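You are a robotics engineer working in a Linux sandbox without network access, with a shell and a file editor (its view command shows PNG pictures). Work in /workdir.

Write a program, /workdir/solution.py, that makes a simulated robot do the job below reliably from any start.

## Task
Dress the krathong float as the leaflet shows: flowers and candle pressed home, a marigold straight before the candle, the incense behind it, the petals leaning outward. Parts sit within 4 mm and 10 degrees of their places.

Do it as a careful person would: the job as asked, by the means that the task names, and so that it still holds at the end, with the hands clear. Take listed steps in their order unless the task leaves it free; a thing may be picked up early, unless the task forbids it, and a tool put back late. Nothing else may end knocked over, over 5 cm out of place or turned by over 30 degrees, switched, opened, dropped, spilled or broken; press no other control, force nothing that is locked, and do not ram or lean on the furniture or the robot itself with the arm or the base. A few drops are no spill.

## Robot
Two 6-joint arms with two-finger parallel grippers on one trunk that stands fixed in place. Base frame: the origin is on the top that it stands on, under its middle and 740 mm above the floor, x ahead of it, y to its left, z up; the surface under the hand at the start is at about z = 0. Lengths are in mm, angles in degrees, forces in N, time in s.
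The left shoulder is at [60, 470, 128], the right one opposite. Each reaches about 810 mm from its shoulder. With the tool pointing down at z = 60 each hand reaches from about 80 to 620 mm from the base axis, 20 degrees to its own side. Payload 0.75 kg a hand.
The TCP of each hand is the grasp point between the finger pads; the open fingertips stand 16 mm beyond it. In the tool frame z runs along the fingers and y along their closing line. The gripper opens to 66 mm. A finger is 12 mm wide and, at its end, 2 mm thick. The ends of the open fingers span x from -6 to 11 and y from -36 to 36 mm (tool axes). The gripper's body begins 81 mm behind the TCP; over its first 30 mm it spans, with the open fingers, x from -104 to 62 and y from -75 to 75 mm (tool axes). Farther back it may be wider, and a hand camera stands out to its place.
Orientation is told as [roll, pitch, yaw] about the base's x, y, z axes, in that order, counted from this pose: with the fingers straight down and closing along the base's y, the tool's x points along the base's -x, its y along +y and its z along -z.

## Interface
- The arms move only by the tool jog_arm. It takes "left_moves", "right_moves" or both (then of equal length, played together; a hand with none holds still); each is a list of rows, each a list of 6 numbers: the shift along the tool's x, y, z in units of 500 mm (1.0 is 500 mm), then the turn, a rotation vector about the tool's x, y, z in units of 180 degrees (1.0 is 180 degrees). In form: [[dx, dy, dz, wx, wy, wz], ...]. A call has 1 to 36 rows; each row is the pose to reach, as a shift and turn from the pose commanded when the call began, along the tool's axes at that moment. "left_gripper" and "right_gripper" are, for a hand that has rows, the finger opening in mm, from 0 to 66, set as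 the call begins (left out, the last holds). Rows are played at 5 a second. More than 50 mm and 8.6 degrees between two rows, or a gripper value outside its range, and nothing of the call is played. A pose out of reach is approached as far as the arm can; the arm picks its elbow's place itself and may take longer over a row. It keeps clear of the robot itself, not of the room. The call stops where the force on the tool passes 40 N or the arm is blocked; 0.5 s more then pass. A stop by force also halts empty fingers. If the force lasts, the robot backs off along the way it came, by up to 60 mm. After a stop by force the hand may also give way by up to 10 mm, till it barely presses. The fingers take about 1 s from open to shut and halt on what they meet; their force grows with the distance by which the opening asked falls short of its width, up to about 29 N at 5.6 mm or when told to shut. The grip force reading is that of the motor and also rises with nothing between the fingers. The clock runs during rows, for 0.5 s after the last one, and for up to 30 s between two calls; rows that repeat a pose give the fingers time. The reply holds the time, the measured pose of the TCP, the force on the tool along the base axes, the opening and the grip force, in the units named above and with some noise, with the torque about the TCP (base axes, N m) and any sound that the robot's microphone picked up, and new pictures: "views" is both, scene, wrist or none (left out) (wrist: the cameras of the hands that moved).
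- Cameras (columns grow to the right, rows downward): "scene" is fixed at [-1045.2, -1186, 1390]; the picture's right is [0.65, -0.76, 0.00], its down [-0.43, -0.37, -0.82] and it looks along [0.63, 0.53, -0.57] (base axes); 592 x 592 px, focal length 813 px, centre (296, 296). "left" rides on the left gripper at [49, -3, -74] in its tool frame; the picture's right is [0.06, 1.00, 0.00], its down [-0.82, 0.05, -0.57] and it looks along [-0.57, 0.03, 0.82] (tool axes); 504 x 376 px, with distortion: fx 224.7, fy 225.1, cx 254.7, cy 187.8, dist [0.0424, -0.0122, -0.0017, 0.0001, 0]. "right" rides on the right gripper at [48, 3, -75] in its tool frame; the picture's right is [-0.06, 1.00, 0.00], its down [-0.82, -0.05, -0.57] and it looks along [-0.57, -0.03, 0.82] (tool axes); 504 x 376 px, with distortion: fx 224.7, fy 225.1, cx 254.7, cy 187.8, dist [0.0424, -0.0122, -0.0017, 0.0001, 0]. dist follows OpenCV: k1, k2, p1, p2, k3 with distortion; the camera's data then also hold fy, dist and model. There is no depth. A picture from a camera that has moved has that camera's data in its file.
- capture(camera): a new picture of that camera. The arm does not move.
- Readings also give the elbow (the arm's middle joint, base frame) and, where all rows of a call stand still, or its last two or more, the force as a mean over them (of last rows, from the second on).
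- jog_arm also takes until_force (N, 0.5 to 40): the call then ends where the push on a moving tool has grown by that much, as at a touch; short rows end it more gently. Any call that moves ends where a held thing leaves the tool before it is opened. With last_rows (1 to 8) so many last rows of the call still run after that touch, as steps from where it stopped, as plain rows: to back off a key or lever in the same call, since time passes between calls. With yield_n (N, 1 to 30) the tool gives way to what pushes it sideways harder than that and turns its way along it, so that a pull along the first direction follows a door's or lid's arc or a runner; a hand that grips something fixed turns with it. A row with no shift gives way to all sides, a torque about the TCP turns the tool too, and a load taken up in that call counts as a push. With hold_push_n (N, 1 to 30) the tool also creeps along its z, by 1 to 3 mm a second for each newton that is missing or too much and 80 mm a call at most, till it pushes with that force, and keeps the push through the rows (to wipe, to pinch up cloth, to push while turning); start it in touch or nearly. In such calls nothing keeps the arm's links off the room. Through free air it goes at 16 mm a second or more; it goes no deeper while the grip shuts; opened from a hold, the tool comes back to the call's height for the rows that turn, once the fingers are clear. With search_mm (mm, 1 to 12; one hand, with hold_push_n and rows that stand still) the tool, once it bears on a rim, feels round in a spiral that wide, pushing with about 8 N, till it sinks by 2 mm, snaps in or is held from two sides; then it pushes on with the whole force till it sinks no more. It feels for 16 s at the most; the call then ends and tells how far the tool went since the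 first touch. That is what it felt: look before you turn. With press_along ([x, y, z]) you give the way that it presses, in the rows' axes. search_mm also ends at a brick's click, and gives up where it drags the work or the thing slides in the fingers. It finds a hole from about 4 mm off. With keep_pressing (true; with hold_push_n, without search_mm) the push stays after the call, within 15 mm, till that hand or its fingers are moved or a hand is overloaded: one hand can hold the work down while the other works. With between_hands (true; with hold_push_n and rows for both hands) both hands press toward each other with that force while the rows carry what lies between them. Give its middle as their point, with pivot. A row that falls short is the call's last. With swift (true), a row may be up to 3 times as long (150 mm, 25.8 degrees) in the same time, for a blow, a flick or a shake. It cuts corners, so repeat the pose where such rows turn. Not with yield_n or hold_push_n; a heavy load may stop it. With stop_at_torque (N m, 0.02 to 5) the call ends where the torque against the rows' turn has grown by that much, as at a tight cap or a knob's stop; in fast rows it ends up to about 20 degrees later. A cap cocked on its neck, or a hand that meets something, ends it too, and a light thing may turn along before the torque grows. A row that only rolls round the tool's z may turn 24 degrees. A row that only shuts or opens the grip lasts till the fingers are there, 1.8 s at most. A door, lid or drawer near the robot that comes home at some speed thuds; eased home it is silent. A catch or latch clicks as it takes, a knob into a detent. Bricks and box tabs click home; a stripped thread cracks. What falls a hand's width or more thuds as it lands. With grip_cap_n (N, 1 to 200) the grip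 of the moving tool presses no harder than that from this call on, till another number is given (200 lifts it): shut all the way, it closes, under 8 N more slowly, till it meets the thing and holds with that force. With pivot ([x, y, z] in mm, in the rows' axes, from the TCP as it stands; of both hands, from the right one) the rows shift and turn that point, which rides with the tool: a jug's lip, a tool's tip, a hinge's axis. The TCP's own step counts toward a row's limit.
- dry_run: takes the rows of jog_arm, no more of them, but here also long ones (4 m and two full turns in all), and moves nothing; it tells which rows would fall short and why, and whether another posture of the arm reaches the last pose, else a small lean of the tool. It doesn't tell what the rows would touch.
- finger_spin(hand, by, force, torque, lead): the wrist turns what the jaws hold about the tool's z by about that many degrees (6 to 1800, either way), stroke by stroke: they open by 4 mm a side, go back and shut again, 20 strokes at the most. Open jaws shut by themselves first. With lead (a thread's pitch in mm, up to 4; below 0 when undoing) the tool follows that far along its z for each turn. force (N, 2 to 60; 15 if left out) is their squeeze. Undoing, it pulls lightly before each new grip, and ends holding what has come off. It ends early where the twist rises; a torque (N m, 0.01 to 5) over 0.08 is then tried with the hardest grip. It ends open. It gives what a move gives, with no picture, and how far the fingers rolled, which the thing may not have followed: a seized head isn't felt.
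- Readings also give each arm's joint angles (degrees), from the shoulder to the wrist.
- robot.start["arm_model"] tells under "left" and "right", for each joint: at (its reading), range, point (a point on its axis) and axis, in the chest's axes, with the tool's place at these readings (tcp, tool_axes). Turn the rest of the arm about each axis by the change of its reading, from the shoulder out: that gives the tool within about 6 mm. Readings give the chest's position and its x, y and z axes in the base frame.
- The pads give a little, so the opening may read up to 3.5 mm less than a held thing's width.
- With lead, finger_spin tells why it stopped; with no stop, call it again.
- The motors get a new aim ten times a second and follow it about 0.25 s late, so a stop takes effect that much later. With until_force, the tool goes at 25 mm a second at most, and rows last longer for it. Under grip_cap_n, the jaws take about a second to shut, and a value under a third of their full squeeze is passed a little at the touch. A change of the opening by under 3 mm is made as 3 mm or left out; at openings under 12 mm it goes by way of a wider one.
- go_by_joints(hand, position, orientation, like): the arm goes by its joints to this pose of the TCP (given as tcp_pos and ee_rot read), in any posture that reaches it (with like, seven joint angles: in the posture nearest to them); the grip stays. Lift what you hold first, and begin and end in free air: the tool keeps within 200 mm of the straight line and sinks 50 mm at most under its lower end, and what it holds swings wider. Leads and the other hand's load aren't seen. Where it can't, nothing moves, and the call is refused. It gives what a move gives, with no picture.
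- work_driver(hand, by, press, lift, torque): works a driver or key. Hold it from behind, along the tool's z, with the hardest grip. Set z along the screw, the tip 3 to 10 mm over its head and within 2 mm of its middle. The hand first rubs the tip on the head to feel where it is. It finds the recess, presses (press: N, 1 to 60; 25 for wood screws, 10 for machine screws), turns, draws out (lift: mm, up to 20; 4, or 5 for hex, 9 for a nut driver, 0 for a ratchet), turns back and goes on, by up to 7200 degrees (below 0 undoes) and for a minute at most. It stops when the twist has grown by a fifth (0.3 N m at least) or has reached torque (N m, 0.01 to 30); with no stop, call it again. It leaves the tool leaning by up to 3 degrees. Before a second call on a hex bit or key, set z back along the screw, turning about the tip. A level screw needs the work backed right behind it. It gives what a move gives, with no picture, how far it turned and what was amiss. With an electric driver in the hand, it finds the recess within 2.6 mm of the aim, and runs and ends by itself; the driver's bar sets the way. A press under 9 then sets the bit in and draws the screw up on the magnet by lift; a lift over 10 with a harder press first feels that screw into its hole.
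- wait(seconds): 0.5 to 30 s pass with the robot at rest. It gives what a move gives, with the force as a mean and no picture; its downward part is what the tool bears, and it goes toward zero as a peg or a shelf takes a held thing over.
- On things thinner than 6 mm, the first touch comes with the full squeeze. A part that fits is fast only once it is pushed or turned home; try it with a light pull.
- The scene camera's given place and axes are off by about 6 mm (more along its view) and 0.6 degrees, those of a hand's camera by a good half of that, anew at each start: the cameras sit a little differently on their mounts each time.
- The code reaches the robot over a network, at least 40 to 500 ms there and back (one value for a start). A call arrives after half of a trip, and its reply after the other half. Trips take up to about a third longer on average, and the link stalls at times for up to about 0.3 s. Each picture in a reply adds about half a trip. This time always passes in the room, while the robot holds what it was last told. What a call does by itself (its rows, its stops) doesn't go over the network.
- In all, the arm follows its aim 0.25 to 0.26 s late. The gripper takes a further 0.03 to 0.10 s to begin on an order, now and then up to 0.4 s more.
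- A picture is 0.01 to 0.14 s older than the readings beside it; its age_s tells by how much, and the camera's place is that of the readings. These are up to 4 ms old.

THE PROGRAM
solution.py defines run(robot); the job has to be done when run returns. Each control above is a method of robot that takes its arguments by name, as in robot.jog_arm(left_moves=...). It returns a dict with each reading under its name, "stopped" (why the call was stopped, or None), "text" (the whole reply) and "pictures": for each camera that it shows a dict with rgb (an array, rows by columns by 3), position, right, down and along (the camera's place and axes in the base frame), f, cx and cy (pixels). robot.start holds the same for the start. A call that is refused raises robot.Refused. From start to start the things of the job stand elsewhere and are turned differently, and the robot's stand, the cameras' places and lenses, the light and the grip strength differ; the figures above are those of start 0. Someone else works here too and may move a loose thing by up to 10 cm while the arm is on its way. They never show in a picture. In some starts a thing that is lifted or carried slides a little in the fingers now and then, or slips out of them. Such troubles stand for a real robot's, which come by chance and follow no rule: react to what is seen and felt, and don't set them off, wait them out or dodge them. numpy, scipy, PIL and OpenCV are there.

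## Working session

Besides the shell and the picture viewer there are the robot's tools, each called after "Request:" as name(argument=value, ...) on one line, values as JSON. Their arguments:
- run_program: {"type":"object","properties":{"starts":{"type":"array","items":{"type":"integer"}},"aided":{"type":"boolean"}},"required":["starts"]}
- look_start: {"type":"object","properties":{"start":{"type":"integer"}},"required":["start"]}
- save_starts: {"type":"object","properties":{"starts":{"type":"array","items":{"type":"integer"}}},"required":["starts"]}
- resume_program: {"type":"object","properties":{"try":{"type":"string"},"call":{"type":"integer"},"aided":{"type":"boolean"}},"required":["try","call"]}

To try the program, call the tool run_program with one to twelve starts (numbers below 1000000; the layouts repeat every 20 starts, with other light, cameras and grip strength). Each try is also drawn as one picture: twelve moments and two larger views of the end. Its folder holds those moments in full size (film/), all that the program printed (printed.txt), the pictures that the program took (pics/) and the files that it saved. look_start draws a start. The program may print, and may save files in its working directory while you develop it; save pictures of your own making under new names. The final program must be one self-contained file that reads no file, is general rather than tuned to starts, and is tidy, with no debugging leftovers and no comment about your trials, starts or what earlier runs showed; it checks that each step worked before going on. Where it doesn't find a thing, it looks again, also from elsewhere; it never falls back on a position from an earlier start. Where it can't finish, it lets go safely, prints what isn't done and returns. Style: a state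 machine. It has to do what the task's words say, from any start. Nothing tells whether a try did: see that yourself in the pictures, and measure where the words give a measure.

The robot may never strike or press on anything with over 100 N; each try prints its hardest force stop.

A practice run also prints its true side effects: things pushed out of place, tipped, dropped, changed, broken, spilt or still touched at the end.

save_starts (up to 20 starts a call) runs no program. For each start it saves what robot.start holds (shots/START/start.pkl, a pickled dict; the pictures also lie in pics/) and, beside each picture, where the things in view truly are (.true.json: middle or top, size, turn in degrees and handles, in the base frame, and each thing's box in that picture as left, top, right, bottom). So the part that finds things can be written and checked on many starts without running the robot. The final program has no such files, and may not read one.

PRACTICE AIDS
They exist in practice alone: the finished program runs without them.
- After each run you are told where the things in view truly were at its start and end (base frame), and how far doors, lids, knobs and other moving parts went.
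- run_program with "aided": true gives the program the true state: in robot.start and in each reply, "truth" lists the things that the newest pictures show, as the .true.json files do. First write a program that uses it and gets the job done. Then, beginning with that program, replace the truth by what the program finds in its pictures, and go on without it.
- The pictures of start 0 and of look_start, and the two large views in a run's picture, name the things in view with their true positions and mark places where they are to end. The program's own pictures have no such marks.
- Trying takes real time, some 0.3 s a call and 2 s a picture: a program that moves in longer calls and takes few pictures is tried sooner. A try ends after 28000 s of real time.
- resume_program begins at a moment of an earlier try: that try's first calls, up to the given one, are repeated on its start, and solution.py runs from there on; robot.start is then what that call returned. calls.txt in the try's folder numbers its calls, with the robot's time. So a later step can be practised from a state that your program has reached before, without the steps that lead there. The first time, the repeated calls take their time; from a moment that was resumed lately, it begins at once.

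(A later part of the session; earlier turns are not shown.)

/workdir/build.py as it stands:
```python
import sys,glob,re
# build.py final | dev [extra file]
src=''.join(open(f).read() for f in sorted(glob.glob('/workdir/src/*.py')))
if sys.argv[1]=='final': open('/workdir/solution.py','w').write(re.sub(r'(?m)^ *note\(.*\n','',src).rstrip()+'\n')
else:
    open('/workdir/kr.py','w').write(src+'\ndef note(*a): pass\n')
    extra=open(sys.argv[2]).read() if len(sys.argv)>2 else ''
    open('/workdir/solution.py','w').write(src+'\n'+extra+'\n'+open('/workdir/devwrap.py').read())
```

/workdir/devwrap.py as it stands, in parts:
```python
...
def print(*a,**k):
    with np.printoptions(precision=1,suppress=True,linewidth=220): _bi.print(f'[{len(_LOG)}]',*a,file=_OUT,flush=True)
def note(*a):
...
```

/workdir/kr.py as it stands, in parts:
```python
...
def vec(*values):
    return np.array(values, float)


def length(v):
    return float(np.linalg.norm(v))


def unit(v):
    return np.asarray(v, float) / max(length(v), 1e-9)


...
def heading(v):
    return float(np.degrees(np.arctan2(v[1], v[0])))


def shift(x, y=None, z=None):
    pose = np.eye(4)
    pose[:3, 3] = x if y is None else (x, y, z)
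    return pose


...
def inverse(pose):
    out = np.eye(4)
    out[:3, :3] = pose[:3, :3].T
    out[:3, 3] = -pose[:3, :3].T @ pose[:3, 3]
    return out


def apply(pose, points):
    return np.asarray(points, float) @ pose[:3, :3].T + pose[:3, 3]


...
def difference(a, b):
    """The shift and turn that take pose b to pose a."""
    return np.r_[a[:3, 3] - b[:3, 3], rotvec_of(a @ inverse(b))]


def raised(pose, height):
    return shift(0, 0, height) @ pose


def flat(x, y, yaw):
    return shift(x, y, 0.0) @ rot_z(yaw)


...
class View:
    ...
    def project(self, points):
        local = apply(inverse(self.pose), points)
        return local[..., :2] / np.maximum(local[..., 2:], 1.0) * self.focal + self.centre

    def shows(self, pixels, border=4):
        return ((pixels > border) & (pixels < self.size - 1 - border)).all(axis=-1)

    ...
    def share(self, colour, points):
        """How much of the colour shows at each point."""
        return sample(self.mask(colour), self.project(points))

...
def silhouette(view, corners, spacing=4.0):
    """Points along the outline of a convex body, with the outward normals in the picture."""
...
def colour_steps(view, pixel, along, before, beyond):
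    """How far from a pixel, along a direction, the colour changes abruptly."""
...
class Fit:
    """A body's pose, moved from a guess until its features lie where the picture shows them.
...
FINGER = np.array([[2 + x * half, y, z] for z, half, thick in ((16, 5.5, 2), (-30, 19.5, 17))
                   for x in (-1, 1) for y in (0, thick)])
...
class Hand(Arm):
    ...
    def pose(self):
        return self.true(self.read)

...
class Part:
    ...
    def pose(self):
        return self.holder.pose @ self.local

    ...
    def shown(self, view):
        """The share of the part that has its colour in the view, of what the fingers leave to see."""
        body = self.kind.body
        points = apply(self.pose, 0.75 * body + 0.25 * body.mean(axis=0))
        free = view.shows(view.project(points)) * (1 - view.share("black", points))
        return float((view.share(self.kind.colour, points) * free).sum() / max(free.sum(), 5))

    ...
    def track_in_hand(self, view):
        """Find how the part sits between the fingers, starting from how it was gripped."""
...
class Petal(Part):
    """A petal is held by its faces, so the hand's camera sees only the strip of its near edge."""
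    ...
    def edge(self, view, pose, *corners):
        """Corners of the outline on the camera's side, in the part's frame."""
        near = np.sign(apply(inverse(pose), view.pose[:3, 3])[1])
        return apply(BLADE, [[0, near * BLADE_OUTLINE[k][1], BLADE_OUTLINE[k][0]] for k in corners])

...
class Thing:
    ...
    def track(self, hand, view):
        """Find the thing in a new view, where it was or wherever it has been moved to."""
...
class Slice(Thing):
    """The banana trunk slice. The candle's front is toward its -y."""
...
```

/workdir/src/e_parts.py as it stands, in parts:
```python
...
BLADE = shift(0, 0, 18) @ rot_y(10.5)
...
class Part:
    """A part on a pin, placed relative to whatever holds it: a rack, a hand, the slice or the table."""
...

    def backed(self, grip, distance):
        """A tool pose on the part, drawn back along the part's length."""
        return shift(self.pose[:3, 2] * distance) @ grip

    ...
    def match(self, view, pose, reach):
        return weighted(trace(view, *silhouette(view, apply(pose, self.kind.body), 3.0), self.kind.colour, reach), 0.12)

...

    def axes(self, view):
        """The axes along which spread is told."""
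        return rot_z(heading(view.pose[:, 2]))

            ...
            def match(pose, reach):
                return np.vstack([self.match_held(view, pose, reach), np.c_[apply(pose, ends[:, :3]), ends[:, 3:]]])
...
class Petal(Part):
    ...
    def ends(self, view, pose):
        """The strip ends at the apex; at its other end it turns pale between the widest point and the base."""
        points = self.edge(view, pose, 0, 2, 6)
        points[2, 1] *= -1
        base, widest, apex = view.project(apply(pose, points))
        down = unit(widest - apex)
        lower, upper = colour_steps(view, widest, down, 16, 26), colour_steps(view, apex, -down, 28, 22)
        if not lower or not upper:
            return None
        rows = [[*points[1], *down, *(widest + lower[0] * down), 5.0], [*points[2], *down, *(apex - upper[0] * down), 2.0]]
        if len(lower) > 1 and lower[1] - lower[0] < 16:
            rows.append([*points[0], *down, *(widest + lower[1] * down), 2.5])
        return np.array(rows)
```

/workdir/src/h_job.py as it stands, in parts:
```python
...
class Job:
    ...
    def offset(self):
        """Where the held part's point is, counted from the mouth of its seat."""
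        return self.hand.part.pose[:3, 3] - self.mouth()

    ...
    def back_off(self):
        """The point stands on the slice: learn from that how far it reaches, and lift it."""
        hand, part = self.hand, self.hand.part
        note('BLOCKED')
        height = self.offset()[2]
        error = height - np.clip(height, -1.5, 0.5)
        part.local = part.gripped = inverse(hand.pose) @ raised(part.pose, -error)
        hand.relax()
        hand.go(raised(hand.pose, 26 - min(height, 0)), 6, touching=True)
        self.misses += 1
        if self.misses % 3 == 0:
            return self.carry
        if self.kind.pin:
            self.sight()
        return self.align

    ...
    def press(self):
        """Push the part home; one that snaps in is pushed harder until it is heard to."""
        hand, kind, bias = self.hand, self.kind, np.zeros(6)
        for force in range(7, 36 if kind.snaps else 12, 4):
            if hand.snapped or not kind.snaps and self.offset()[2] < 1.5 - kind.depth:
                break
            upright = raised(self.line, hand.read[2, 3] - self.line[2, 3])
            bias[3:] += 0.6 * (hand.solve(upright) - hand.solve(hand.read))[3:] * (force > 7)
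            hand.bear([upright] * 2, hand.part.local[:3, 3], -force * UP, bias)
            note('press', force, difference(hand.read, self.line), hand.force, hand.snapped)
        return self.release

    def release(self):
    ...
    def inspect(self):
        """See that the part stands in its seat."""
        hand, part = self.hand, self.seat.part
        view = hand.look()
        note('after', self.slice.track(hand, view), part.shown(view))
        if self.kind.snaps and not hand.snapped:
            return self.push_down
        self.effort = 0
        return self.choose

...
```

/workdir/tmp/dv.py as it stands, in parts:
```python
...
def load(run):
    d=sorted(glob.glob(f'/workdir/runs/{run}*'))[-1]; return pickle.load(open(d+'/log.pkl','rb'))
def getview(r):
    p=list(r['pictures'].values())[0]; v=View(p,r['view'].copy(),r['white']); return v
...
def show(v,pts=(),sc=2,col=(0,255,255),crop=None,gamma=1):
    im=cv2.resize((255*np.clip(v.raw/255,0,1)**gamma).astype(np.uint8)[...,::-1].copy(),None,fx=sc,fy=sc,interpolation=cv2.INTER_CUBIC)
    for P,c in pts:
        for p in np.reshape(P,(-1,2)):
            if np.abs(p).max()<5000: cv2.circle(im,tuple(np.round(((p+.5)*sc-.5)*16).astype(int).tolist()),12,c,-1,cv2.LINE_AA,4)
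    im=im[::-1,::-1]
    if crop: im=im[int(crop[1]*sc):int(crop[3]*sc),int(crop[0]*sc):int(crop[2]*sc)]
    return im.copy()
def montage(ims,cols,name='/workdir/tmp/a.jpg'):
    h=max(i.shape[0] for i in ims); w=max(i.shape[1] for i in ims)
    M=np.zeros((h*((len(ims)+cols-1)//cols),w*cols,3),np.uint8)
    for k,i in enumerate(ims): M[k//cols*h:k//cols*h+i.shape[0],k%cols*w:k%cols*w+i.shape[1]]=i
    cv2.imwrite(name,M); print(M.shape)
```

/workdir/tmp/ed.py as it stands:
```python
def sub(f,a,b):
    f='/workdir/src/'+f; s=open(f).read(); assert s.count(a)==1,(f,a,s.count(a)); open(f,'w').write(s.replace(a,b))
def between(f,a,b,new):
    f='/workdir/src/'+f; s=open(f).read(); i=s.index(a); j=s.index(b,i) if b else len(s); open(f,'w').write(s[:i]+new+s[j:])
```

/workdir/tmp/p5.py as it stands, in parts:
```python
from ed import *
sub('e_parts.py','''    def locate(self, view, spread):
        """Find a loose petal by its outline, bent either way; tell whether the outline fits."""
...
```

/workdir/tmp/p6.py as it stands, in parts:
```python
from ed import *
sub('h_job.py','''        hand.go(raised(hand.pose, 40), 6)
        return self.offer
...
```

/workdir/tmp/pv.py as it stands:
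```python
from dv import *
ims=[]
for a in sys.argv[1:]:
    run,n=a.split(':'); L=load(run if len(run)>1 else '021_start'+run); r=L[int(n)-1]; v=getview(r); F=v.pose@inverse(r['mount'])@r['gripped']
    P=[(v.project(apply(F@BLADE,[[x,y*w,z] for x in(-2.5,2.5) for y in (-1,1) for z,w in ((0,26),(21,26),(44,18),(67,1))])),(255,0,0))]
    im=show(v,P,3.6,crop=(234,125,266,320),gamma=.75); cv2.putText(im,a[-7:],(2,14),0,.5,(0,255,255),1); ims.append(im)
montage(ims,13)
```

```bash
cd /workdir/tmp && cat > ih.py <<'E'
# offline in-hand petal tracking: old vs new ends
from dv import *
import kr, types, os
def new_ends(self, view, pose):
    points = self.edge(view, pose, 0, 2, 6)
    points[2, 1] *= -1
    base, widest, apex = view.project(apply(pose, points))
    down = unit(widest - apex)
    upper = colour_steps(view, apex, -down, 28, 45)
    if not upper: return None
    widest = widest - 0.7*upper[0]*down
    lower = colour_steps(view, widest, down, 16, 26)
    if not lower: return None
    rows = [[*points[1], *down, *(widest + lower[0] * down), 5.0], [*points[2], *down, *(apex - upper[0] * down), 2.0]]
    if len(lower) > 1 and lower[1] - lower[0] < 16:
        rows.append([*points[0], *down, *(widest + lower[1] * down), 2.5])
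    return np.array(rows)
old=Petal.ends
for d in sorted(sum([glob.glob(f'/workdir/runs/{r}*') for r in sys.argv[1:]],[])):
    L=pickle.load(open(d+'/log.pkl','rb')); n=0; no=[0,0]; out=[]
    for i,r in enumerate(L):
        if 'part' in r and r['part'][0]=='petal' and r['tag'].startswith('sight') and r.get('gripped') is not None:
            v=getview(r); H=types.SimpleNamespace(pose=v.pose@inverse(r['mount'])); res=[]
            for k,f in enumerate((old,new_ends)):
                Petal.ends=f; p=Petal('petal',H,r['part'][1].copy()); p.gripped=r['gripped']; ok=p.track_in_hand(v); res.append((ok,p.pose[:3,3])); no[k]+=not ok
            n+=1
            if length(res[0][1]-res[1][1])>0.5 or res[0][0]!=res[1][0]: out.append(f'{i+1}:{int(res[0][0])}{int(res[1][0])}{res[1][1]-res[0][1]}')
    print(os.path.basename(d),n,no,' '.join(out))
E
python ih.py 027 028 029 033
```

```text
027_start1 24 [0, 0] 
027_start3 28 [0, 0] 
028_start11 24 [0, 0] 
028_start12 0 [0, 0] 
028_start2 26 [0, 0] 
028_start4 24 [0, 0] 
028_start7 26 [0, 0] 
028_start8 26 [0, 0] 
029_start12 24 [0, 0] 
029_start13 24 [0, 0] 528:11[ 6.  -0.3 -0.7]
029_start16 29 [0, 0] 
029_start17 31 [0, 0] 
029_start18 24 [2, 2] 
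029_start7 26 [0, 0] 
033_start0 3 [0, 0] 
033_start19 3 [3, 0] 84:01[ 2.5 -6.1  7.5] 86:01[ 2.8 -6.6  6.8] 89:01[ 3.  -6.7  6.8]
```

```bash
cd /workdir/tmp && sed -i 's/widest = widest - 0.7\*upper\[0\]\*down/widest = widest - max(upper[0]-10,0)*down/' ih.py && python ih.py 029_start13 029_start18 033; grep -n "^\[52[0-9]\]\|^\[53[0-2]\]" ../runs/029_start13/notes.txt | grep "in hand"; grep "in hand.*False" ../runs/029_start18/notes.txt | tail -3; python pv.py 029_start13:528 029_start13:526 033_start19:84 033_start0:83
```

```text
029_start13 24 [0, 0] 
029_start18 24 [2, 2] 
033_start0 3 [0, 0] 
033_start19 3 [3, 0] 84:01[ 2.5 -6.1  7.5] 86:01[ 2.8 -6.6  6.8] 89:01[ 3.  -6.7  6.8]
879:[528] in hand [-0.3 -1.2 -4.5  5.9  0.4 -0.3] 30 31 [-0.6  0.7  4. ]
884:[530] in hand [-0.2  0.1  0.2  0.2  0.1 -0.2] 29 29 [-0.1  0.1  0.1]
889:[532] in hand [-0.2  0.1  0.1  0.2  0.1 -0.2] 31 31 [-0.1  0.1  0.1]
[539] in hand [-0.  -0.1  0.5 -0.1 -0.1  0. ] 28 28 False
[541] in hand [-0.  -0.1  0.5 -0.2 -0.1  0. ] 28 28 FalseTraceback (most recent call last):
  File "/workdir/tmp/pv.py", line 4, in <module>
    run,n=a.split(':'); L=load(run if len(run)>1 else '021_start'+run); r=L[int(n)-1]; v=getview(r); F=v.pose@inverse(r['mount'])@r['gripped']
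                                                                                         ~~~~~~~^^^
  File "/workdir/tmp/dv.py", line 8, in getview
    p=list(r['pictures'].values())[0]; v=View(p,r['view'].copy(),r['white']); return v
      ~~~~~~~~~~~~~~~~~~~~~~~~~~~~^^^
IndexError: list index out of range
```

```bash
cd /workdir/tmp && python - <<'E'
from ed import *
sub('e_parts.py','''        lower, upper = colour_steps(view, widest, down, 16, 26), colour_steps(view, apex, -down, 28, 22)
        if not lower or not upper:
            return None
''','''        upper = colour_steps(view, apex, -down, 28, 45)
        if not upper:
            return None
        widest = widest - max(upper[0] - 10, 0) * down
        lower = colour_steps(view, widest, down, 16, 26)
        if not lower:
            return None
''')
E
python - <<'E'
import glob,re,numpy as np
for d in sorted(glob.glob('/workdir/runs/02[789]*')):
    kind=None; out={'petal':[],'incense':[]}; last=None; pr=0
    for l in open(d+'/notes.txt'):
        m=re.match(r'\[(\d+)\] (\w+) pick cost',l)
        if m: kind=m[2]; pr=0
        if '] sunk' in l: last=float(l.split()[2])
        if '] press' in l: pr+=1
        if '== release' in l and kind in out: out[kind].append(f'{last:.0f}'+'p'*pr)
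    print(d[-11:],' '.join(out['incense']),'|',' '.join(out['petal']))
E
```

```text
/027_start1 -23 -22 | -16pp -17 -17 -17 -17 -15pp -16p -17
/027_start3 -22 -22 -20p | -18 -18 -18 -18 -16p -18 -18 -18
028_start11 -22 -22 -20p | -18 -12pp -18 -18 -17 -18 -19 -18
028_start12  | 
/028_start2 -23 -22 -22 | -19 -18 -19 -18 -18 -18 -16p -18
/028_start4 -19p -23 -23 | -18 -18 -18 -18 -18 -17 -18 -18
/028_start7 -22 | -16p -18 -18 -18 -17 -17 -18 -18
/028_start8 -21 -22 -21 | -18 -18 -15pp -18 -17 -17 -17 -18
029_start12 -23 -22 -22 | -20 -18 -18 -19 -16p -18 -17 -19
029_start13 -21 -22 -20p | -19 -18 -18 -18 -17 -17 -18 -17
029_start16 -21 -22 -22 | -17 -17 -15pp -17 -15pp -18 -15pp -18
029_start17 -22 -20p -19p | -17 -13p -18 -17 -18 -17 -19 -17
029_start18 -21 -22 -21 | -18 -17 -17 -17 -18 -15pp -18 -18
/029_start7 -21 -22 -23 | -17 -18 -17 -17 -18 -16p -18 -18
```

```bash
cd /workdir/tmp && python ../build.py dev && cat > af.py <<'E'
# offline: measure seated parts in the view after release
from dv import *
import kr, types, os
ims=[]
for d in sorted(sum([glob.glob(f'/workdir/runs/{r}*') for r in sys.argv[2:]],[])):
    L=pickle.load(open(d+'/log.pkl','rb')); out=[]; S=Slice(); home=None
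    for i,r in enumerate(L):
        if r['tag'].startswith('inspect') and 'view' in r and S.seats[r['seat']].kind==sys.argv[1]:
            v=getview(r); S=Slice(); S.pose=r['things'][0].copy()
            for s,f in zip(S.seats,r['filled']):
                if f: s.part=(Petal if s.kind=='petal' else Part)(s.kind,S,s.home)
            hp=v.pose@inverse(r['mount']); v.doubt=r['doubt']; v.read=hp
            v.cover=[apply(hp,(FINGER+vec(0,r['width']/2,0))*vec(1,s,1)) for s in(-1,1)]
            def level(view,pose): 
                c=flat(pose[0,3],pose[1,3],heading(pose[:,0])); view.pose=c@inverse(pose)@view.pose; return c
            H=types.SimpleNamespace(true=lambda x:x,level=level,trim=np.zeros(6))
            ok=S.track(H,v); p=S.seats[r['seat']].part
            if len(ims)<24 and (i%2 or '033' in d): 
                c=v.project(apply(p.pose,p.kind.body.mean(0))); c=v.size-c
                im=show(v,[(v.project(silhouette(v,apply(p.pose,p.kind.body),6)[0]),(255,255,0))],1.6,crop=(max(c[0]-55,0),max(c[1]-90,0),c[0]+55,c[1]+90)); ims.append(im)
            out.append(f'{p.shown(v):.2f}')
    print(os.path.basename(d),' '.join(out))
montage(ims,8)
E
python af.py petal 033 029_start1[237] 028_start11
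```

```text
028_start11 0.72 0.51 0.63 0.39 0.71 0.31 0.56 0.33
029_start12 0.62 0.52 0.60 0.46 0.61 0.22 0.69 0.34
029_start13 0.45 0.42 0.47 0.60 0.50 0.39 0.32 0.32
029_start17 0.52 0.52 0.55 0.33 0.57 0.27 0.31 0.50
033_start0 0.67
033_start19 0.91
(864, 1408, 3)
```

View /workdir/tmp/a.jpg

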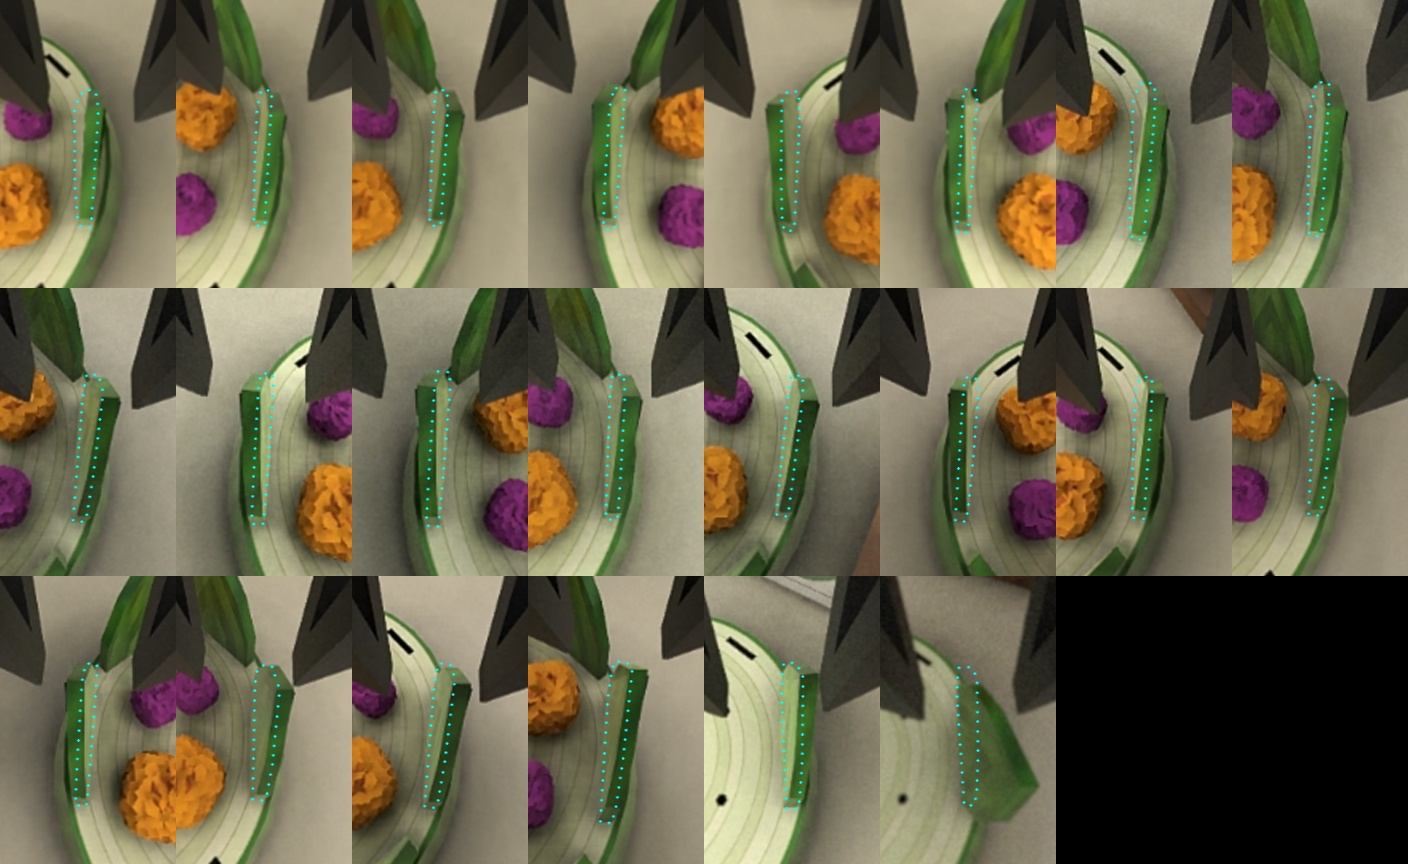

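```bash
cd /workdir/tmp && cat > af.py <<'E'
# offline: measure seated parts in the view after release
from dv import *
import kr, types, os
def after_views(runs,kind):
  for d in sorted(sum([glob.glob(f'/workdir/runs/{r}*') for r in runs],[])):
    L=pickle.load(open(d+'/log.pkl','rb')); S=Slice()
    for i,r in enumerate(L):
        if r['tag'].startswith('inspect') and 'view' in r and S.seats[r['seat']].kind==kind:
            v=getview(r); S=Slice(); S.pose=r['things'][0].copy()
            for s,f in zip(S.seats,r['filled']):
                if f: s.part=(Petal if s.kind=='petal' else Part)(s.kind,S,s.home)
            hp=v.pose@inverse(r['mount']); v.doubt=r['doubt']; v.read=hp
            v.cover=[apply(hp,(FINGER+vec(0,r['width']/2,0))*vec(1,s,1)) for s in(-1,1)]
            def level(view,pose): 
                c=flat(pose[0,3],pose[1,3],heading(pose[:,0])); view.pose=c@inverse(pose)@view.pose; return c
            H=types.SimpleNamespace(true=lambda x:x,level=level,trim=np.zeros(6))
            ok=S.track(H,v); yield os.path.basename(d)+f':{i+1}',v,S.seats[r['seat']].part,ok
if __name__=='__main__':
  for kind in sys.argv[1].split(','):
    R=[];N=[]
    for name,v,p,ok in after_views(sys.argv[2:],kind):
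        P=p.pose@shift(0,0,p.kind.depth)
        f=Fit(v,p.pose,lambda pose,reach:p.match(v,pose,reach),vec(1,1,3,3,3,2),(10,5,3),P)
        pts=silhouette(v,apply(p.pose,p.kind.body),3.0)[0]
        free=v.shows(v.project(pts),10)&(v.share('black',pts)<.5)
        R.append([f.count,free.sum(),100*f.count/max(free.sum(),1),100*p.shown(v),*f.change]); N.append(name)
    R=np.array(R); print(kind,len(R))
    for q in (0,5,50,95,100): print(q,np.percentile(R,q,axis=0))
    for k in np.argsort(R[:,2])[:4]: print(N[k],R[k])
E
python af.py petal,incense,candle,amaranth,marigold 033 029 028 027
```

```text
petal 103
0 [ 0.   0.   0.   0.  -0.2 -0.3 -2.5 -1.2 -0.1 -1.7]
5 [ 0.   2.8  0.   0.   0.  -0.2 -2.2 -0.8  0.  -1. ]
50 [30.  62.  47.8 51.7  0.8  0.  -1.2 -0.1  2.9  0. ]
95 [37.  67.  60.  73.6  1.2  0.2  0.   0.8  3.4  0.8]
100 [ 44.   73.  128.6 100.    1.5   0.3   0.3   1.7   3.7   1.2]
027_start1:420 [ 0.  57.   0.   0.3  0.   0.   0.   0.   0.   0. ]
027_start1:485 [ 0. 46.  0.  0.  0.  0.  0.  0.  0.  0.]
028_start7:562 [0. 0. 0. 0. 0. 0. 0. 0. 0. 0.]
028_start7:670 [0. 0. 0. 0. 0. 0. 0. 0. 0. 0.]
incense 39
0 [ 9.  70.   9.3  8.9 -0.4 -0.8 -2.1 -3.3 -3.4 -0.2]
5 [14.9 79.6 18.6 13.7 -0.4 -0.6 -1.1 -3.1 -2.3 -0.1]
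50 [78.  98.  80.2 49.7  0.  -0.  -0.1  0.2  0.1  0. ]
95 [104.1 112.2  98.2  92.8   0.4   0.7   1.6   2.7   2.6   0.1]
100 [108.  115.  105.9  99.5   0.5   0.8   1.8   3.2   3.    0.1]
028_start8:343 [ 9.  97.   9.3 23.4  0.1 -0.3 -0.5 -0.4 -0.1 -0. ]
028_start7:628 [14.  80.  17.5  8.9 -0.  -0.3 -0.1  1.9 -0.  -0. ]
027_start1:530 [15.  80.  18.8 39.   0.1  0.3 -0.1 -1.8  0.3 -0. ]
028_start4:383 [25.  91.  27.5 92.5  0.5  0.5 -0.9  1.5  1.2 -0. ]
candle 14
0 [20.  35.  57.1 67.1 -0.3 -0.3  0.2 -1.7 -1.2 -0. ]
5 [49.2 59.7 69.7 87.9 -0.2 -0.3  0.6 -1.5 -1.  -0. ]
50 [72.  84.  82.8 99.9  0.   0.1  1.1  0.5  0.4 -0. ]
95 [ 81.3  96.7  94.7 100.    0.2   0.3   2.6   1.5   1.2   0. ]
100 [ 82.   98.   97.6 100.    0.3   0.3   2.8   1.5   1.2   0.1]
027_start3:292 [20.  35.  57.1 67.1  0.   0.1  0.2 -0.7  0.1 -0. ]
029_start12:259 [ 75.   98.   76.5 100.    0.    0.3   1.    1.5   0.2   0. ]
028_start7:300 [65.  82.  79.3 99.5 -0.1  0.1  0.8  1.5  0.8  0. ]
029_start7:273 [66.  83.  79.5 99.5 -0.1  0.1  0.7  1.4  0.7 -0. ]
amaranth 56
0 [ 10.   35.   21.3 100.   -0.2  -0.3  -0.4  -0.3  -0.3  -0.2]
5 [ 18.   39.2  38.1 100.   -0.2  -0.2  -0.3  -0.2  -0.2  -0.2]
50 [ 30.   50.   59.  100.   -0.   -0.    0.1   0.1  -0.    0. ]
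95 [ 39.   56.   80.9 100.    0.1   0.2   1.    0.2   0.2   0.2]
100 [ 42.   58.  108.3 100.    0.2   0.3   1.4   0.6   0.5   0.2]
029_start17:168 [ 10.   47.   21.3 100.   -0.   -0.1   0.3   0.1  -0.1   0. ]
029_start7:224 [ 16.   47.   34.  100.   -0.    0.1  -0.3  -0.1  -0.1   0. ]
028_start8:243 [ 18.   48.   37.5 100.   -0.1   0.1   0.   -0.2  -0.2   0.1]
027_start1:190 [ 18.   47.   38.3 100.    0.2   0.    1.4   0.    0.5  -0. ]
marigold 56
0 [15.  52.  22.8 98.9 -0.5 -0.5 -0.9 -1.1 -1.2 -0.6]
5 [18.  60.2 27.8 99.1 -0.2 -0.4 -0.7 -0.8 -0.5 -0.5]
50 [28.  71.  40.1 99.6  0.  -0.  -0.4  0.1 -0.1 -0.1]
95 [ 60.   77.2  81.3 100.    0.3   0.5   0.6   0.8   0.4   0.5]
100 [ 64.   83.   87.7 100.    0.4   0.5   0.9   1.    0.8   0.7]
028_start11:150 [18.  79.  22.8 99.7  0.1  0.3 -0.8 -0.3  0.4  0.1]
029_start13:76 [19.  71.  26.8 99.8 -0.5  0.3 -0.7 -0.6 -1.2 -0. ]
028_start7:88 [18.  67.  26.9 99.9 -0.2  0.1 -0.7  0.1 -0.4 -0.1]
029_start12:124 [20.  71.  28.2 99.8  0.1  0.1 -0.7 -0.1  0.3  0.2]
```

```bash
cd /workdir/tmp && sed -i 's/\[:4\]: print/[:5]: print/' af.py && python af.py petal 033 029 028_start[248] 028_start11 027_start3;  python af.py petal 033 | tail -2
```

```text
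petal 90
0 [ 8.  45.  12.3 17.  -0.2 -0.3 -2.5 -1.1 -0.1 -1.7]
5 [18.9 55.9 31.  27.5  0.  -0.2 -2.3 -0.7  1.4 -1. ]
50 [31.  62.  48.4 52.4  0.9  0.  -1.3 -0.1  2.9 -0.1]
95 [37.  67.  59.6 72.9  1.2  0.2 -0.   0.9  3.5  0.9]
100 [44.  73.  66.2 91.1  1.5  0.3  0.3  1.7  3.7  1.2]
033_start0:96 [ 8.  65.  12.3 66.9  0.4  0.1 -0.3 -0.  -0.1  0.3]
029_start12:463 [15.  66.  22.7 60.8  1.   0.  -1.3  0.1  2.8  0.3]
029_start13:458 [18.  66.  27.3 46.7  1.3  0.1 -2.3 -0.   3.   0.8]
029_start17:486 [17.  60.  28.3 57.1  0.9  0.1 -1.6  0.1  2.7  0.6]
029_start13:499 [18.  63.  28.6 50.1  1.2  0.  -1.7 -0.1  3.   0.2]
033_start0:96 [ 8.  65.  12.3 66.9  0.4  0.1 -0.3 -0.  -0.1  0.3]
033_start19:99 [28.  55.  50.9 91.1 -0.2 -0.1 -0.2  0.2  0.  -0.5]
```

```bash
cd /workdir/tmp && python - <<'E'
from ed import *
sub('e_parts.py','''    def axes(self, view):
        """The axes along which spread is told."""
''','''    def stands(self, view):
        """Whether the part shows in its place to the hand that has just let go of it."""
        return self.shown(view) > (0.5 if self.kind.snaps else 0.08)

    def axes(self, view):
        """The axes along which spread is told."""
''')
sub('e_parts.py','''    def backed(self, grip, distance):
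        return shift((self.pose @ BLADE)[:3, 2] * distance) @ grip
''','''    def stands(self, view):
        beyond = apply(self.pose @ BLADE, [[x, y, z] for x in (13, 18) for y in (-10, 0, 10) for z in (35, 45)])
        note('beyond', float(view.share("green", beyond).mean()))
        return super().stands(view) and view.share("green", beyond).mean() < 0.6

    def backed(self, grip, distance):
        return shift((self.pose @ BLADE)[:3, 2] * distance) @ grip
''')
E
python ../build.py dev; python - <<'E'
from af import *
R=[]
for name,v,p,ok in after_views(['033','029','028_start[248]','028_start11','027_start3'],'petal'):
    b=apply(p.pose @ BLADE, [[x, y, z] for x in (13, 18) for y in (-10, 0, 10) for z in (35, 45)])
    R.append((round(float(v.share('green',b).mean()),2),name))
print(sorted(R)[-6:])
E
```

```text
[(0.0, '029_start7:576'), (0.0, '029_start7:596'), (0.0, '029_start7:617'), (0.0, '033_start0:96'), (0.04, '029_start18:377'), (0.33, '033_start19:99')]
```

```bash
cd /workdir/tmp && python - <<'E'
from af import *
V=list(after_views(['033','029','028_start[248]','028_start11','027_start3'],'petal'))
for xs,zs in (((9,12),(35,45)),((10,13),(25,35)),((8,11),(15,25,35)),((11,),(25,35,45))):
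  R=[]
  for name,v,p,ok in V:
    b=apply(p.pose @ BLADE, [[x, y, z] for x in xs for y in (-15, 0, 15) for z in zs])
    R.append((round(float(v.share('green',b).mean()),2),name))
  print(xs,zs,sorted(R)[-4:])
E
```

```text
(9, 12) (35, 45) [(0.32, '028_start11:388'), (0.33, '027_start3:419'), (0.4, '029_start18:377'), (0.63, '033_start19:99')]
(10, 13) (25, 35) [(0.31, '029_start18:377'), (0.31, '029_start18:486'), (0.33, '027_start3:538'), (0.75, '033_start19:99')]
(8, 11) (15, 25, 35) [(0.58, '028_start4:502'), (0.58, '029_start18:461'), (0.61, '029_start18:486'), (0.87, '033_start19:99')]
(11,) (25, 35, 45) [(0.23, '029_start18:377'), (0.24, '029_start18:486'), (0.26, '029_start18:461'), (0.75, '033_start19:99')]
```

```bash
cd /workdir/tmp && python - <<'E'
from ed import *
sub('e_parts.py','[[x, y, z] for x in (13, 18) for y in (-10, 0, 10) for z in (35, 45)]','[[11, y, z] for y in (-15, 0, 15) for z in (25, 35, 45)]')
sub('e_parts.py','mean() < 0.6','mean() < 0.5')
sub('h_job.py','''            note('press', force, difference(hand.read, self.line), hand.force, hand.snapped)
        return self.release
''','''            note('press', force, difference(hand.read, self.line), hand.force, hand.snapped, self.offset()[2])
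        if not kind.snaps and self.offset()[2] > 4.5 - kind.depth and self.misses < 6:
            return self.back_off
        return self.release
''')
sub('h_job.py','''        """The point stands on the slice: learn from that how far it reaches, and lift it."""
        hand, part = self.hand, self.hand.part
        note('BLOCKED')
        height = self.offset()[2]
        error = height - np.clip(height, -1.5, 0.5)
        part.local = part.gripped = inverse(hand.pose) @ raised(part.pose, -error)
''','''        """Lift a part that does not go in. A point that stands on the slice tells how far it reaches."""
        hand, part = self.hand, self.hand.part
        note('BLOCKED')
        height = self.offset()[2]
        if height > -10:
            error = height - np.clip(height, -1.5, 0.5)
            part.local = part.gripped = inverse(hand.pose) @ raised(part.pose, -error)
''')
sub('h_job.py','''        note('after', self.slice.track(hand, view), part.shown(view))''','''        note('after', self.slice.track(hand, view) and part.stands(view), part.shown(view))''')
E
cd .. && python build.py dev
```

```text
(no output)
```

Request:
run_program(starts=[0,19,9,10,14,15], aided=true)

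```text
start 0: the program ran to its end; ended at 869 s after 590 calls; force stops 0; side effects: none; picture: runs/034_start0/film.png
truly, at the start (base frame, mm): banana trunk slice middle [354.0, 21.0, 18.0], turned -28.0 degrees; folded leaf petal middle [256.0, 346.0, 28.0], turned 93.0 degrees; folded leaf petal middle [244.0, 240.0, 50.0], turned -90.0 degrees; folded leaf petal middle [302.0, 330.0, 50.0], turned -90.0 degrees; folded leaf petal middle [302.0, 240.0, 50.0], turned -90.0 degrees; folded leaf petal middle [360.0, 330.0, 50.0], turned -90.0 degrees; folded leaf petal middle [360.0, 240.0, 50.0], turned -90.0 degrees; folded leaf petal middle [418.0, 330.0, 50.0], turned -90.0 degrees; folded leaf petal middle [418.0, 240.0, 50.0], turned -90.0 degrees; incense stick middle [360.0, -359.0, 74.0], turned -61.0 degrees; incense stick middle [403.0, -335.0, 74.0], turned -61.0 degrees; marigold flower middle [241.0, -152.0, 28.0], turned -98.0 degrees; globe amaranth flower middle [233.0, -207.0, 27.0], turned -98.0 degrees; marigold flower middle [296.0, -161.0, 28.0], turned -98.0 degrees; globe amaranth flower middle [288.0, -215.0, 27.0], turned -98.0 degrees; marigold flower middle [350.0, -169.0, 28.0], turned -98.0 degrees
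truly, at the end (base frame, mm): banana trunk slice middle [217.0, 93.0, 18.0], turned -33.0 degrees; folded leaf petal middle [302.0, 77.0, 60.0], turned 79.0 degrees; folded leaf petal middle [168.0, 164.0, 60.0], turned -146.0 degrees; folded leaf petal middle [289.0, 141.0, 60.0], turned 124.0 degrees; folded leaf petal middle [234.0, 178.0, 60.0], turned 169.0 degrees; folded leaf petal middle [201.0, 7.0, 60.0], turned -11.0 degrees; folded leaf petal middle [132.0, 109.0, 60.0], turned -101.0 degrees; folded leaf petal middle [266.0, 21.0, 60.0], turned 34.0 degrees; folded leaf petal middle [145.0, 44.0, 60.0], turned -56.0 degrees; incense stick middle [212.0, 113.0, 84.0], turned 165.0 degrees; incense stick middle [226.0, 105.0, 84.0], turned -34.0 degrees; incense stick middle [238.0, 90.0, 84.0], turned -13.0 degrees; marigold flower middle [173.0, 122.0, 38.0], turned -149.0 degrees; globe amaranth flower middle [269.0, 103.0, 37.0], turned -109.0 degrees; marigold flower middle [261.0, 63.0, 38.0], turned -117.0 degrees; globe amaranth flower middle [228.0, 41.0, 37.0], turned 24.0 degrees
[589] == choose
[589] == finish

start 19: the program ran to its end; ended at 1036 s after 685 calls; force stops 0; side effects: none; picture: runs/034_start19/film.png
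truly, at the start (base frame, mm): banana trunk slice middle [360.0, 90.0, 18.0], turned -121.0 degrees; folded leaf petal middle [244.0, 347.0, 50.0], turned -69.0 degrees; folded leaf petal middle [276.0, 263.0, 50.0], turned -69.0 degrees; folded leaf petal middle [298.0, 368.0, 50.0], turned -69.0 degrees; folded leaf petal middle [330.0, 284.0, 50.0], turned -69.0 degrees; folded leaf petal middle [352.0, 389.0, 50.0], turned -69.0 degrees; folded leaf petal middle [384.0, 305.0, 50.0], turned -69.0 degrees; folded leaf petal middle [411.0, 397.0, 28.0], turned -68.0 degrees; folded leaf petal middle [438.0, 326.0, 50.0], turned -69.0 degrees; incense stick middle [350.0, -291.0, 74.0], turned -71.0 degrees; incense stick middle [397.0, -275.0, 74.0], turned -71.0 degrees; marigold flower middle [223.0, -119.0, 28.0], turned -87.0 degrees; globe amaranth flower middle [226.0, -174.0, 27.0], turned -87.0 degrees; marigold flower middle [277.0, -116.0, 28.0], turned -87.0 degrees; globe amaranth flower middle [280.0, -171.0, 27.0], turned -87.0 degrees; marigold flower middle [332.0, -113.0, 28.0], turned -87.0 degrees
truly, at the end (base frame, mm): banana trunk slice middle [228.0, 104.0, 18.0], turned -117.0 degrees; folded leaf petal middle [233.0, 191.0, 60.0], turned 176.0 degrees; folded leaf petal middle [141.0, 110.0, 60.0], turned -94.0 degrees; folded leaf petal middle [293.0, 162.0, 60.0], turned 131.0 degrees; folded leaf petal middle [162.0, 47.0, 60.0], turned -49.0 degrees; folded leaf petal middle [284.0, 38.0, 60.0], turned 41.0 degrees; folded leaf petal middle [315.0, 98.0, 60.0], turned 86.0 degrees; folded leaf petal middle [258.0, -425.0, 5.0], turned 20.0 degrees; folded leaf petal middle [222.0, 17.0, 60.0], turned -4.0 degrees; incense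 stick middle [249.0, 97.0, 84.0], turned -154.0 degrees; incense stick middle [244.0, 117.0, 84.0], turned -81.0 degrees; incense stick middle [234.0, 82.0, 84.0], turned 49.0 degrees; marigold flower middle [252.0, 152.0, 38.0], turned -139.0 degrees; globe amaranth flower middle [278.0, 121.0, 37.0], turned 169.0 degrees; marigold flower middle [204.0, 57.0, 38.0], turned 66.0 degrees; globe amaranth flower middle [245.0, 54.0, 37.0], turned 7.0 degrees
[680] GIVEUP petal
[685] Not done: 1 x petal not set in the slice.

start 9: the program ran to its end; ended at 895 s after 549 calls; force stops 0; side effects: none; picture: runs/034_start9/film.png
truly, at the start (base frame, mm): banana trunk slice middle [207.0, 30.0, 18.0], turned 23.0 degrees; folded leaf petal middle [186.0, 245.0, 50.0], turned -101.0 degrees; folded leaf petal middle [260.0, 323.0, 50.0], turned -101.0 degrees; folded leaf petal middle [243.0, 234.0, 50.0], turned -101.0 degrees; folded leaf petal middle [317.0, 312.0, 50.0], turned -101.0 degrees; folded leaf petal middle [300.0, 224.0, 50.0], turned -101.0 degrees; folded leaf petal middle [374.0, 302.0, 50.0], turned -101.0 degrees; folded leaf petal middle [357.0, 213.0, 50.0], turned -101.0 degrees; incense stick middle [201.0, -312.0, 74.0], turned -91.0 degrees; incense stick middle [251.0, -313.0, 74.0], turned -91.0 degrees; incense stick middle [301.0, -313.0, 74.0], turned -91.0 degrees; marigold flower middle [179.0, -183.0, 28.0], turned -74.0 degrees; globe amaranth flower middle [194.0, -236.0, 27.0], turned -74.0 degrees; marigold flower middle [232.0, -168.0, 28.0], turned -74.0 degrees; globe amaranth flower middle [247.0, -221.0, 27.0], turned -74.0 degrees; marigold flower middle [285.0, -153.0, 28.0], turned -74.0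 degrees
truly, at the end (base frame, mm): banana trunk slice middle [231.0, 101.0, 18.0], turned 23.0 degrees; folded leaf petal middle [170.0, 162.0, 60.0], turned -135.0 degrees; folded leaf petal middle [144.0, 100.0, 60.0], turned -90.0 degrees; folded leaf petal middle [232.0, 188.0, 60.0], turned -180.0 degrees; folded leaf petal middle [293.0, 162.0, 60.0], turned 135.0 degrees; folded leaf petal middle [170.0, 40.0, 60.0], turned -45.0 degrees; folded leaf petal middle [318.0, 101.0, 60.0], turned 90.0 degrees; folded leaf petal middle [292.0, 39.0, 60.0], turned 45.0 degrees; folded leaf petal middle [232.0, 14.0, 60.0], turned 0.0 degrees; incense stick middle [207.0, 106.0, 84.0], turned 135.0 degrees; incense stick middle [225.0, 115.0, 84.0], turned 90.0 degrees; incense stick middle [243.0, 123.0, 84.0], turned 105.0 degrees; marigold flower middle [280.0, 121.0, 38.0], turned 87.0 degrees; globe amaranth flower middle [211.0, 52.0, 37.0], turned 44.0 degrees; marigold flower middle [252.0, 52.0, 38.0], turned 91.0 degrees; globe amaranth flower middle [280.0, 81.0, 37.0], turned 167.0 degrees
[548] == choose
[548] == finish

start 10: the program ran to its end; ended at 905 s after 541 calls; force stops 0; side effects: none; picture: runs/034_start10/film.png
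truly, at the start (base frame, mm): banana trunk slice middle [222.0, -13.0, 18.0], turned 89.0 degrees; folded leaf petal middle [328.0, 276.0, 50.0], turned -99.0 degrees; folded leaf petal middle [314.0, 187.0, 50.0], turned -99.0 degrees; folded leaf petal middle [385.0, 268.0, 50.0], turned -99.0 degrees; folded leaf petal middle [372.0, 179.0, 50.0], turned -99.0 degrees; folded leaf petal middle [442.0, 259.0, 50.0], turned -99.0 degrees; folded leaf petal middle [429.0, 170.0, 50.0], turned -99.0 degrees; folded leaf petal middle [500.0, 250.0, 50.0], turned -99.0 degrees; folded leaf petal middle [486.0, 161.0, 50.0], turned -99.0 degrees; incense stick middle [368.0, -369.0, 74.0], turned -63.0 degrees; incense stick middle [413.0, -346.0, 74.0], turned -63.0 degrees; incense stick middle [458.0, -323.0, 74.0], turned -63.0 degrees; marigold flower middle [282.0, -180.0, 28.0], turned -79.0 degrees; globe amaranth flower middle [293.0, -234.0, 27.0], turned -79.0 degrees; marigold flower middle [336.0, -170.0, 28.0], turned -79.0 degrees; globe amaranth flower middle [347.0, -223.0, 27.0], turned -79.0 degrees
truly, at the end (base frame, mm): banana trunk slice middle [153.0, 170.0, 18.0], turned 87.0 degrees; folded leaf petal middle [235.0, 199.0, 60.0], turned 110.0 degrees; folded leaf petal middle [74.0, 206.0, 60.0], turned -115.0 degrees; folded leaf petal middle [117.0, 91.0, 60.0], turned -25.0 degrees; folded leaf petal middle [72.0, 140.0, 60.0], turned -70.0 degrees; folded leaf petal middle [182.0, 88.0, 60.0], turned 20.0 degrees; folded leaf petal middle [231.0, 132.0, 60.0], turned 65.0 degrees; folded leaf petal middle [43.0, 278.0, 5.0], turned 1.0 degrees; folded leaf petal middle [191.0, 248.0, 60.0], turned 155.0 degrees; incense stick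 middle [144.0, 152.0, 84.0], turned 162.0 degrees; incense stick middle [132.0, 168.0, 84.0], turned 103.0 degrees; incense stick middle [144.0, 192.0, 84.0], turned 69.0 degrees; marigold flower middle [156.0, 223.0, 38.0], turned -169.0 degrees; globe amaranth flower middle [192.0, 206.0, 37.0], turned -33.0 degrees; marigold flower middle [100.0, 172.0, 38.0], turned 8.0 degrees; globe amaranth flower middle [117.0, 209.0, 37.0], turned -44.0 degrees
[540] == choose
[540] == finish

start 14: the program ran to its end; ended at 925 s after 648 calls; force stops 0; side effects: none; picture: runs/034_start14/film.png
truly, at the start (base frame, mm): banana trunk slice middle [255.0, 78.0, 18.0], turned 104.0 degrees; folded leaf petal middle [205.0, 431.0, 50.0], turned -106.0 degrees; folded leaf petal middle [180.0, 344.0, 50.0], turned -106.0 degrees; folded leaf petal middle [261.0, 414.0, 50.0], turned -106.0 degrees; folded leaf petal middle [236.0, 328.0, 50.0], turned -106.0 degrees; folded leaf petal middle [317.0, 398.0, 50.0], turned -106.0 degrees; folded leaf petal middle [292.0, 312.0, 50.0], turned -106.0 degrees; folded leaf petal middle [372.0, 382.0, 50.0], turned -106.0 degrees; folded leaf petal middle [347.0, 296.0, 50.0], turned -106.0 degrees; incense stick middle [275.0, -270.0, 74.0], turned -99.0 degrees; incense stick middle [324.0, -277.0, 74.0], turned -99.0 degrees; incense stick middle [374.0, -285.0, 74.0], turned -99.0 degrees; marigold flower middle [264.0, -72.0, 28.0], turned -95.0 degrees; globe amaranth flower middle [260.0, -127.0, 27.0], turned -95.0 degrees; marigold flower middle [319.0, -77.0, 28.0], turned -95.0 degrees; globe amaranth flower middle [315.0, -132.0, 27.0], turned -95.0 degrees
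truly, at the end (base frame, mm): banana trunk slice middle [225.0, 108.0, 18.0], turned 100.0 degrees; folded leaf petal middle [178.0, 181.0, 60.0], turned -147.0 degrees; folded leaf petal middle [244.0, 193.0, 60.0], turned 168.0 degrees; folded leaf petal middle [140.0, 126.0, 60.0], turned -102.0 degrees; folded leaf petal middle [298.0, 155.0, 60.0], turned 123.0 degrees; folded leaf petal middle [207.0, 23.0, 60.0], turned -12.0 degrees; folded leaf petal middle [152.0, 61.0, 60.0], turned -57.0 degrees; folded leaf petal middle [272.0, 35.0, 60.0], turned 33.0 degrees; folded leaf petal middle [310.0, 89.0, 60.0], turned 78.0 degrees; incense stick middle [220.0, 89.0, 84.0], turned -158.0 degrees; incense stick middle [208.0, 101.0, 84.0], turned 169.0 degrees; incense stick middle [212.0, 120.0, 84.0], turned 168.0 degrees; marigold flower middle [216.0, 160.0, 38.0], turned 178.0 degrees; globe amaranth flower middle [255.0, 151.0, 37.0], turned -162.0 degrees; marigold flower middle [173.0, 99.0, 38.0], turned 45.0 degrees; globe amaranth flower middle [195.0, 64.0, 37.0], turned -48.0 degrees
[647] == choose
[647] == finish

start 15: the program ran to its end; ended at 1130 s after 657 calls; force stops 0; side effects: krathong petal broken; picture: runs/034_start15/film.png
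truly, at the start (base frame, mm): banana trunk slice middle [216.0, 136.0, 18.0], turned 109.0 degrees; folded leaf petal middle [194.0, 407.0, 50.0], turned -84.0 degrees; folded leaf petal middle [204.0, 318.0, 50.0], turned -84.0 degrees; folded leaf petal middle [252.0, 414.0, 50.0], turned -84.0 degrees; folded leaf petal middle [261.0, 324.0, 50.0], turned -84.0 degrees; folded leaf petal middle [309.0, 420.0, 50.0], turned -84.0 degrees; folded leaf petal middle [319.0, 330.0, 50.0], turned -84.0 degrees; folded leaf petal middle [367.0, 426.0, 50.0], turned -84.0 degrees; folded leaf petal middle [377.0, 337.0, 50.0], turned -84.0 degrees; incense stick middle [225.0, -247.0, 74.0], turned -73.0 degrees; incense stick middle [273.0, -232.0, 74.0], turned -73.0 degrees; incense stick middle [321.0, -217.0, 74.0], turned -73.0 degrees; marigold flower middle [182.0, -50.0, 28.0], turned -83.0 degrees; globe amaranth flower middle [189.0, -104.0, 27.0], turned -83.0 degrees; marigold flower middle [237.0, -43.0, 28.0], turned -83.0 degrees; globe amaranth flower middle [243.0, -98.0, 27.0], turned -83.0 degrees
truly, at the end (base frame, mm): banana trunk slice middle [235.0, 97.0, 18.0], turned 110.0 degrees; folded leaf petal middle [192.0, 408.0, 50.0], turned -84.0 degrees; folded leaf petal middle [149.0, 100.0, 60.0], turned -93.0 degrees; folded leaf petal middle [240.0, 183.0, 60.0], turned 177.0 degrees; folded leaf petal middle [171.0, 38.0, 60.0], turned -48.0 degrees; folded leaf petal middle [300.0, 155.0, 60.0], turned 132.0 degrees; folded leaf petal middle [231.0, 10.0, 60.0], turned -3.0 degrees; folded leaf petal middle [322.0, 93.0, 60.0], turned 87.0 degrees; folded leaf petal middle [293.0, 32.0, 60.0], turned 42.0 degrees; incense stick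 middle [233.0, 78.0, 84.0], turned -132.0 degrees; incense stick middle [219.0, 94.0, 84.0], turned -153.0 degrees; incense stick middle [218.0, 113.0, 84.0], turned 179.0 degrees; marigold flower middle [217.0, 147.0, 38.0], turned -172.0 degrees; globe amaranth flower middle [187.0, 119.0, 37.0], turned 175.0 degrees; marigold flower middle [186.0, 79.0, 38.0], turned 23.0 degrees; globe amaranth flower middle [213.0, 49.0, 37.0], turned -46.0 degrees
[656] == choose
[656] == finish
```

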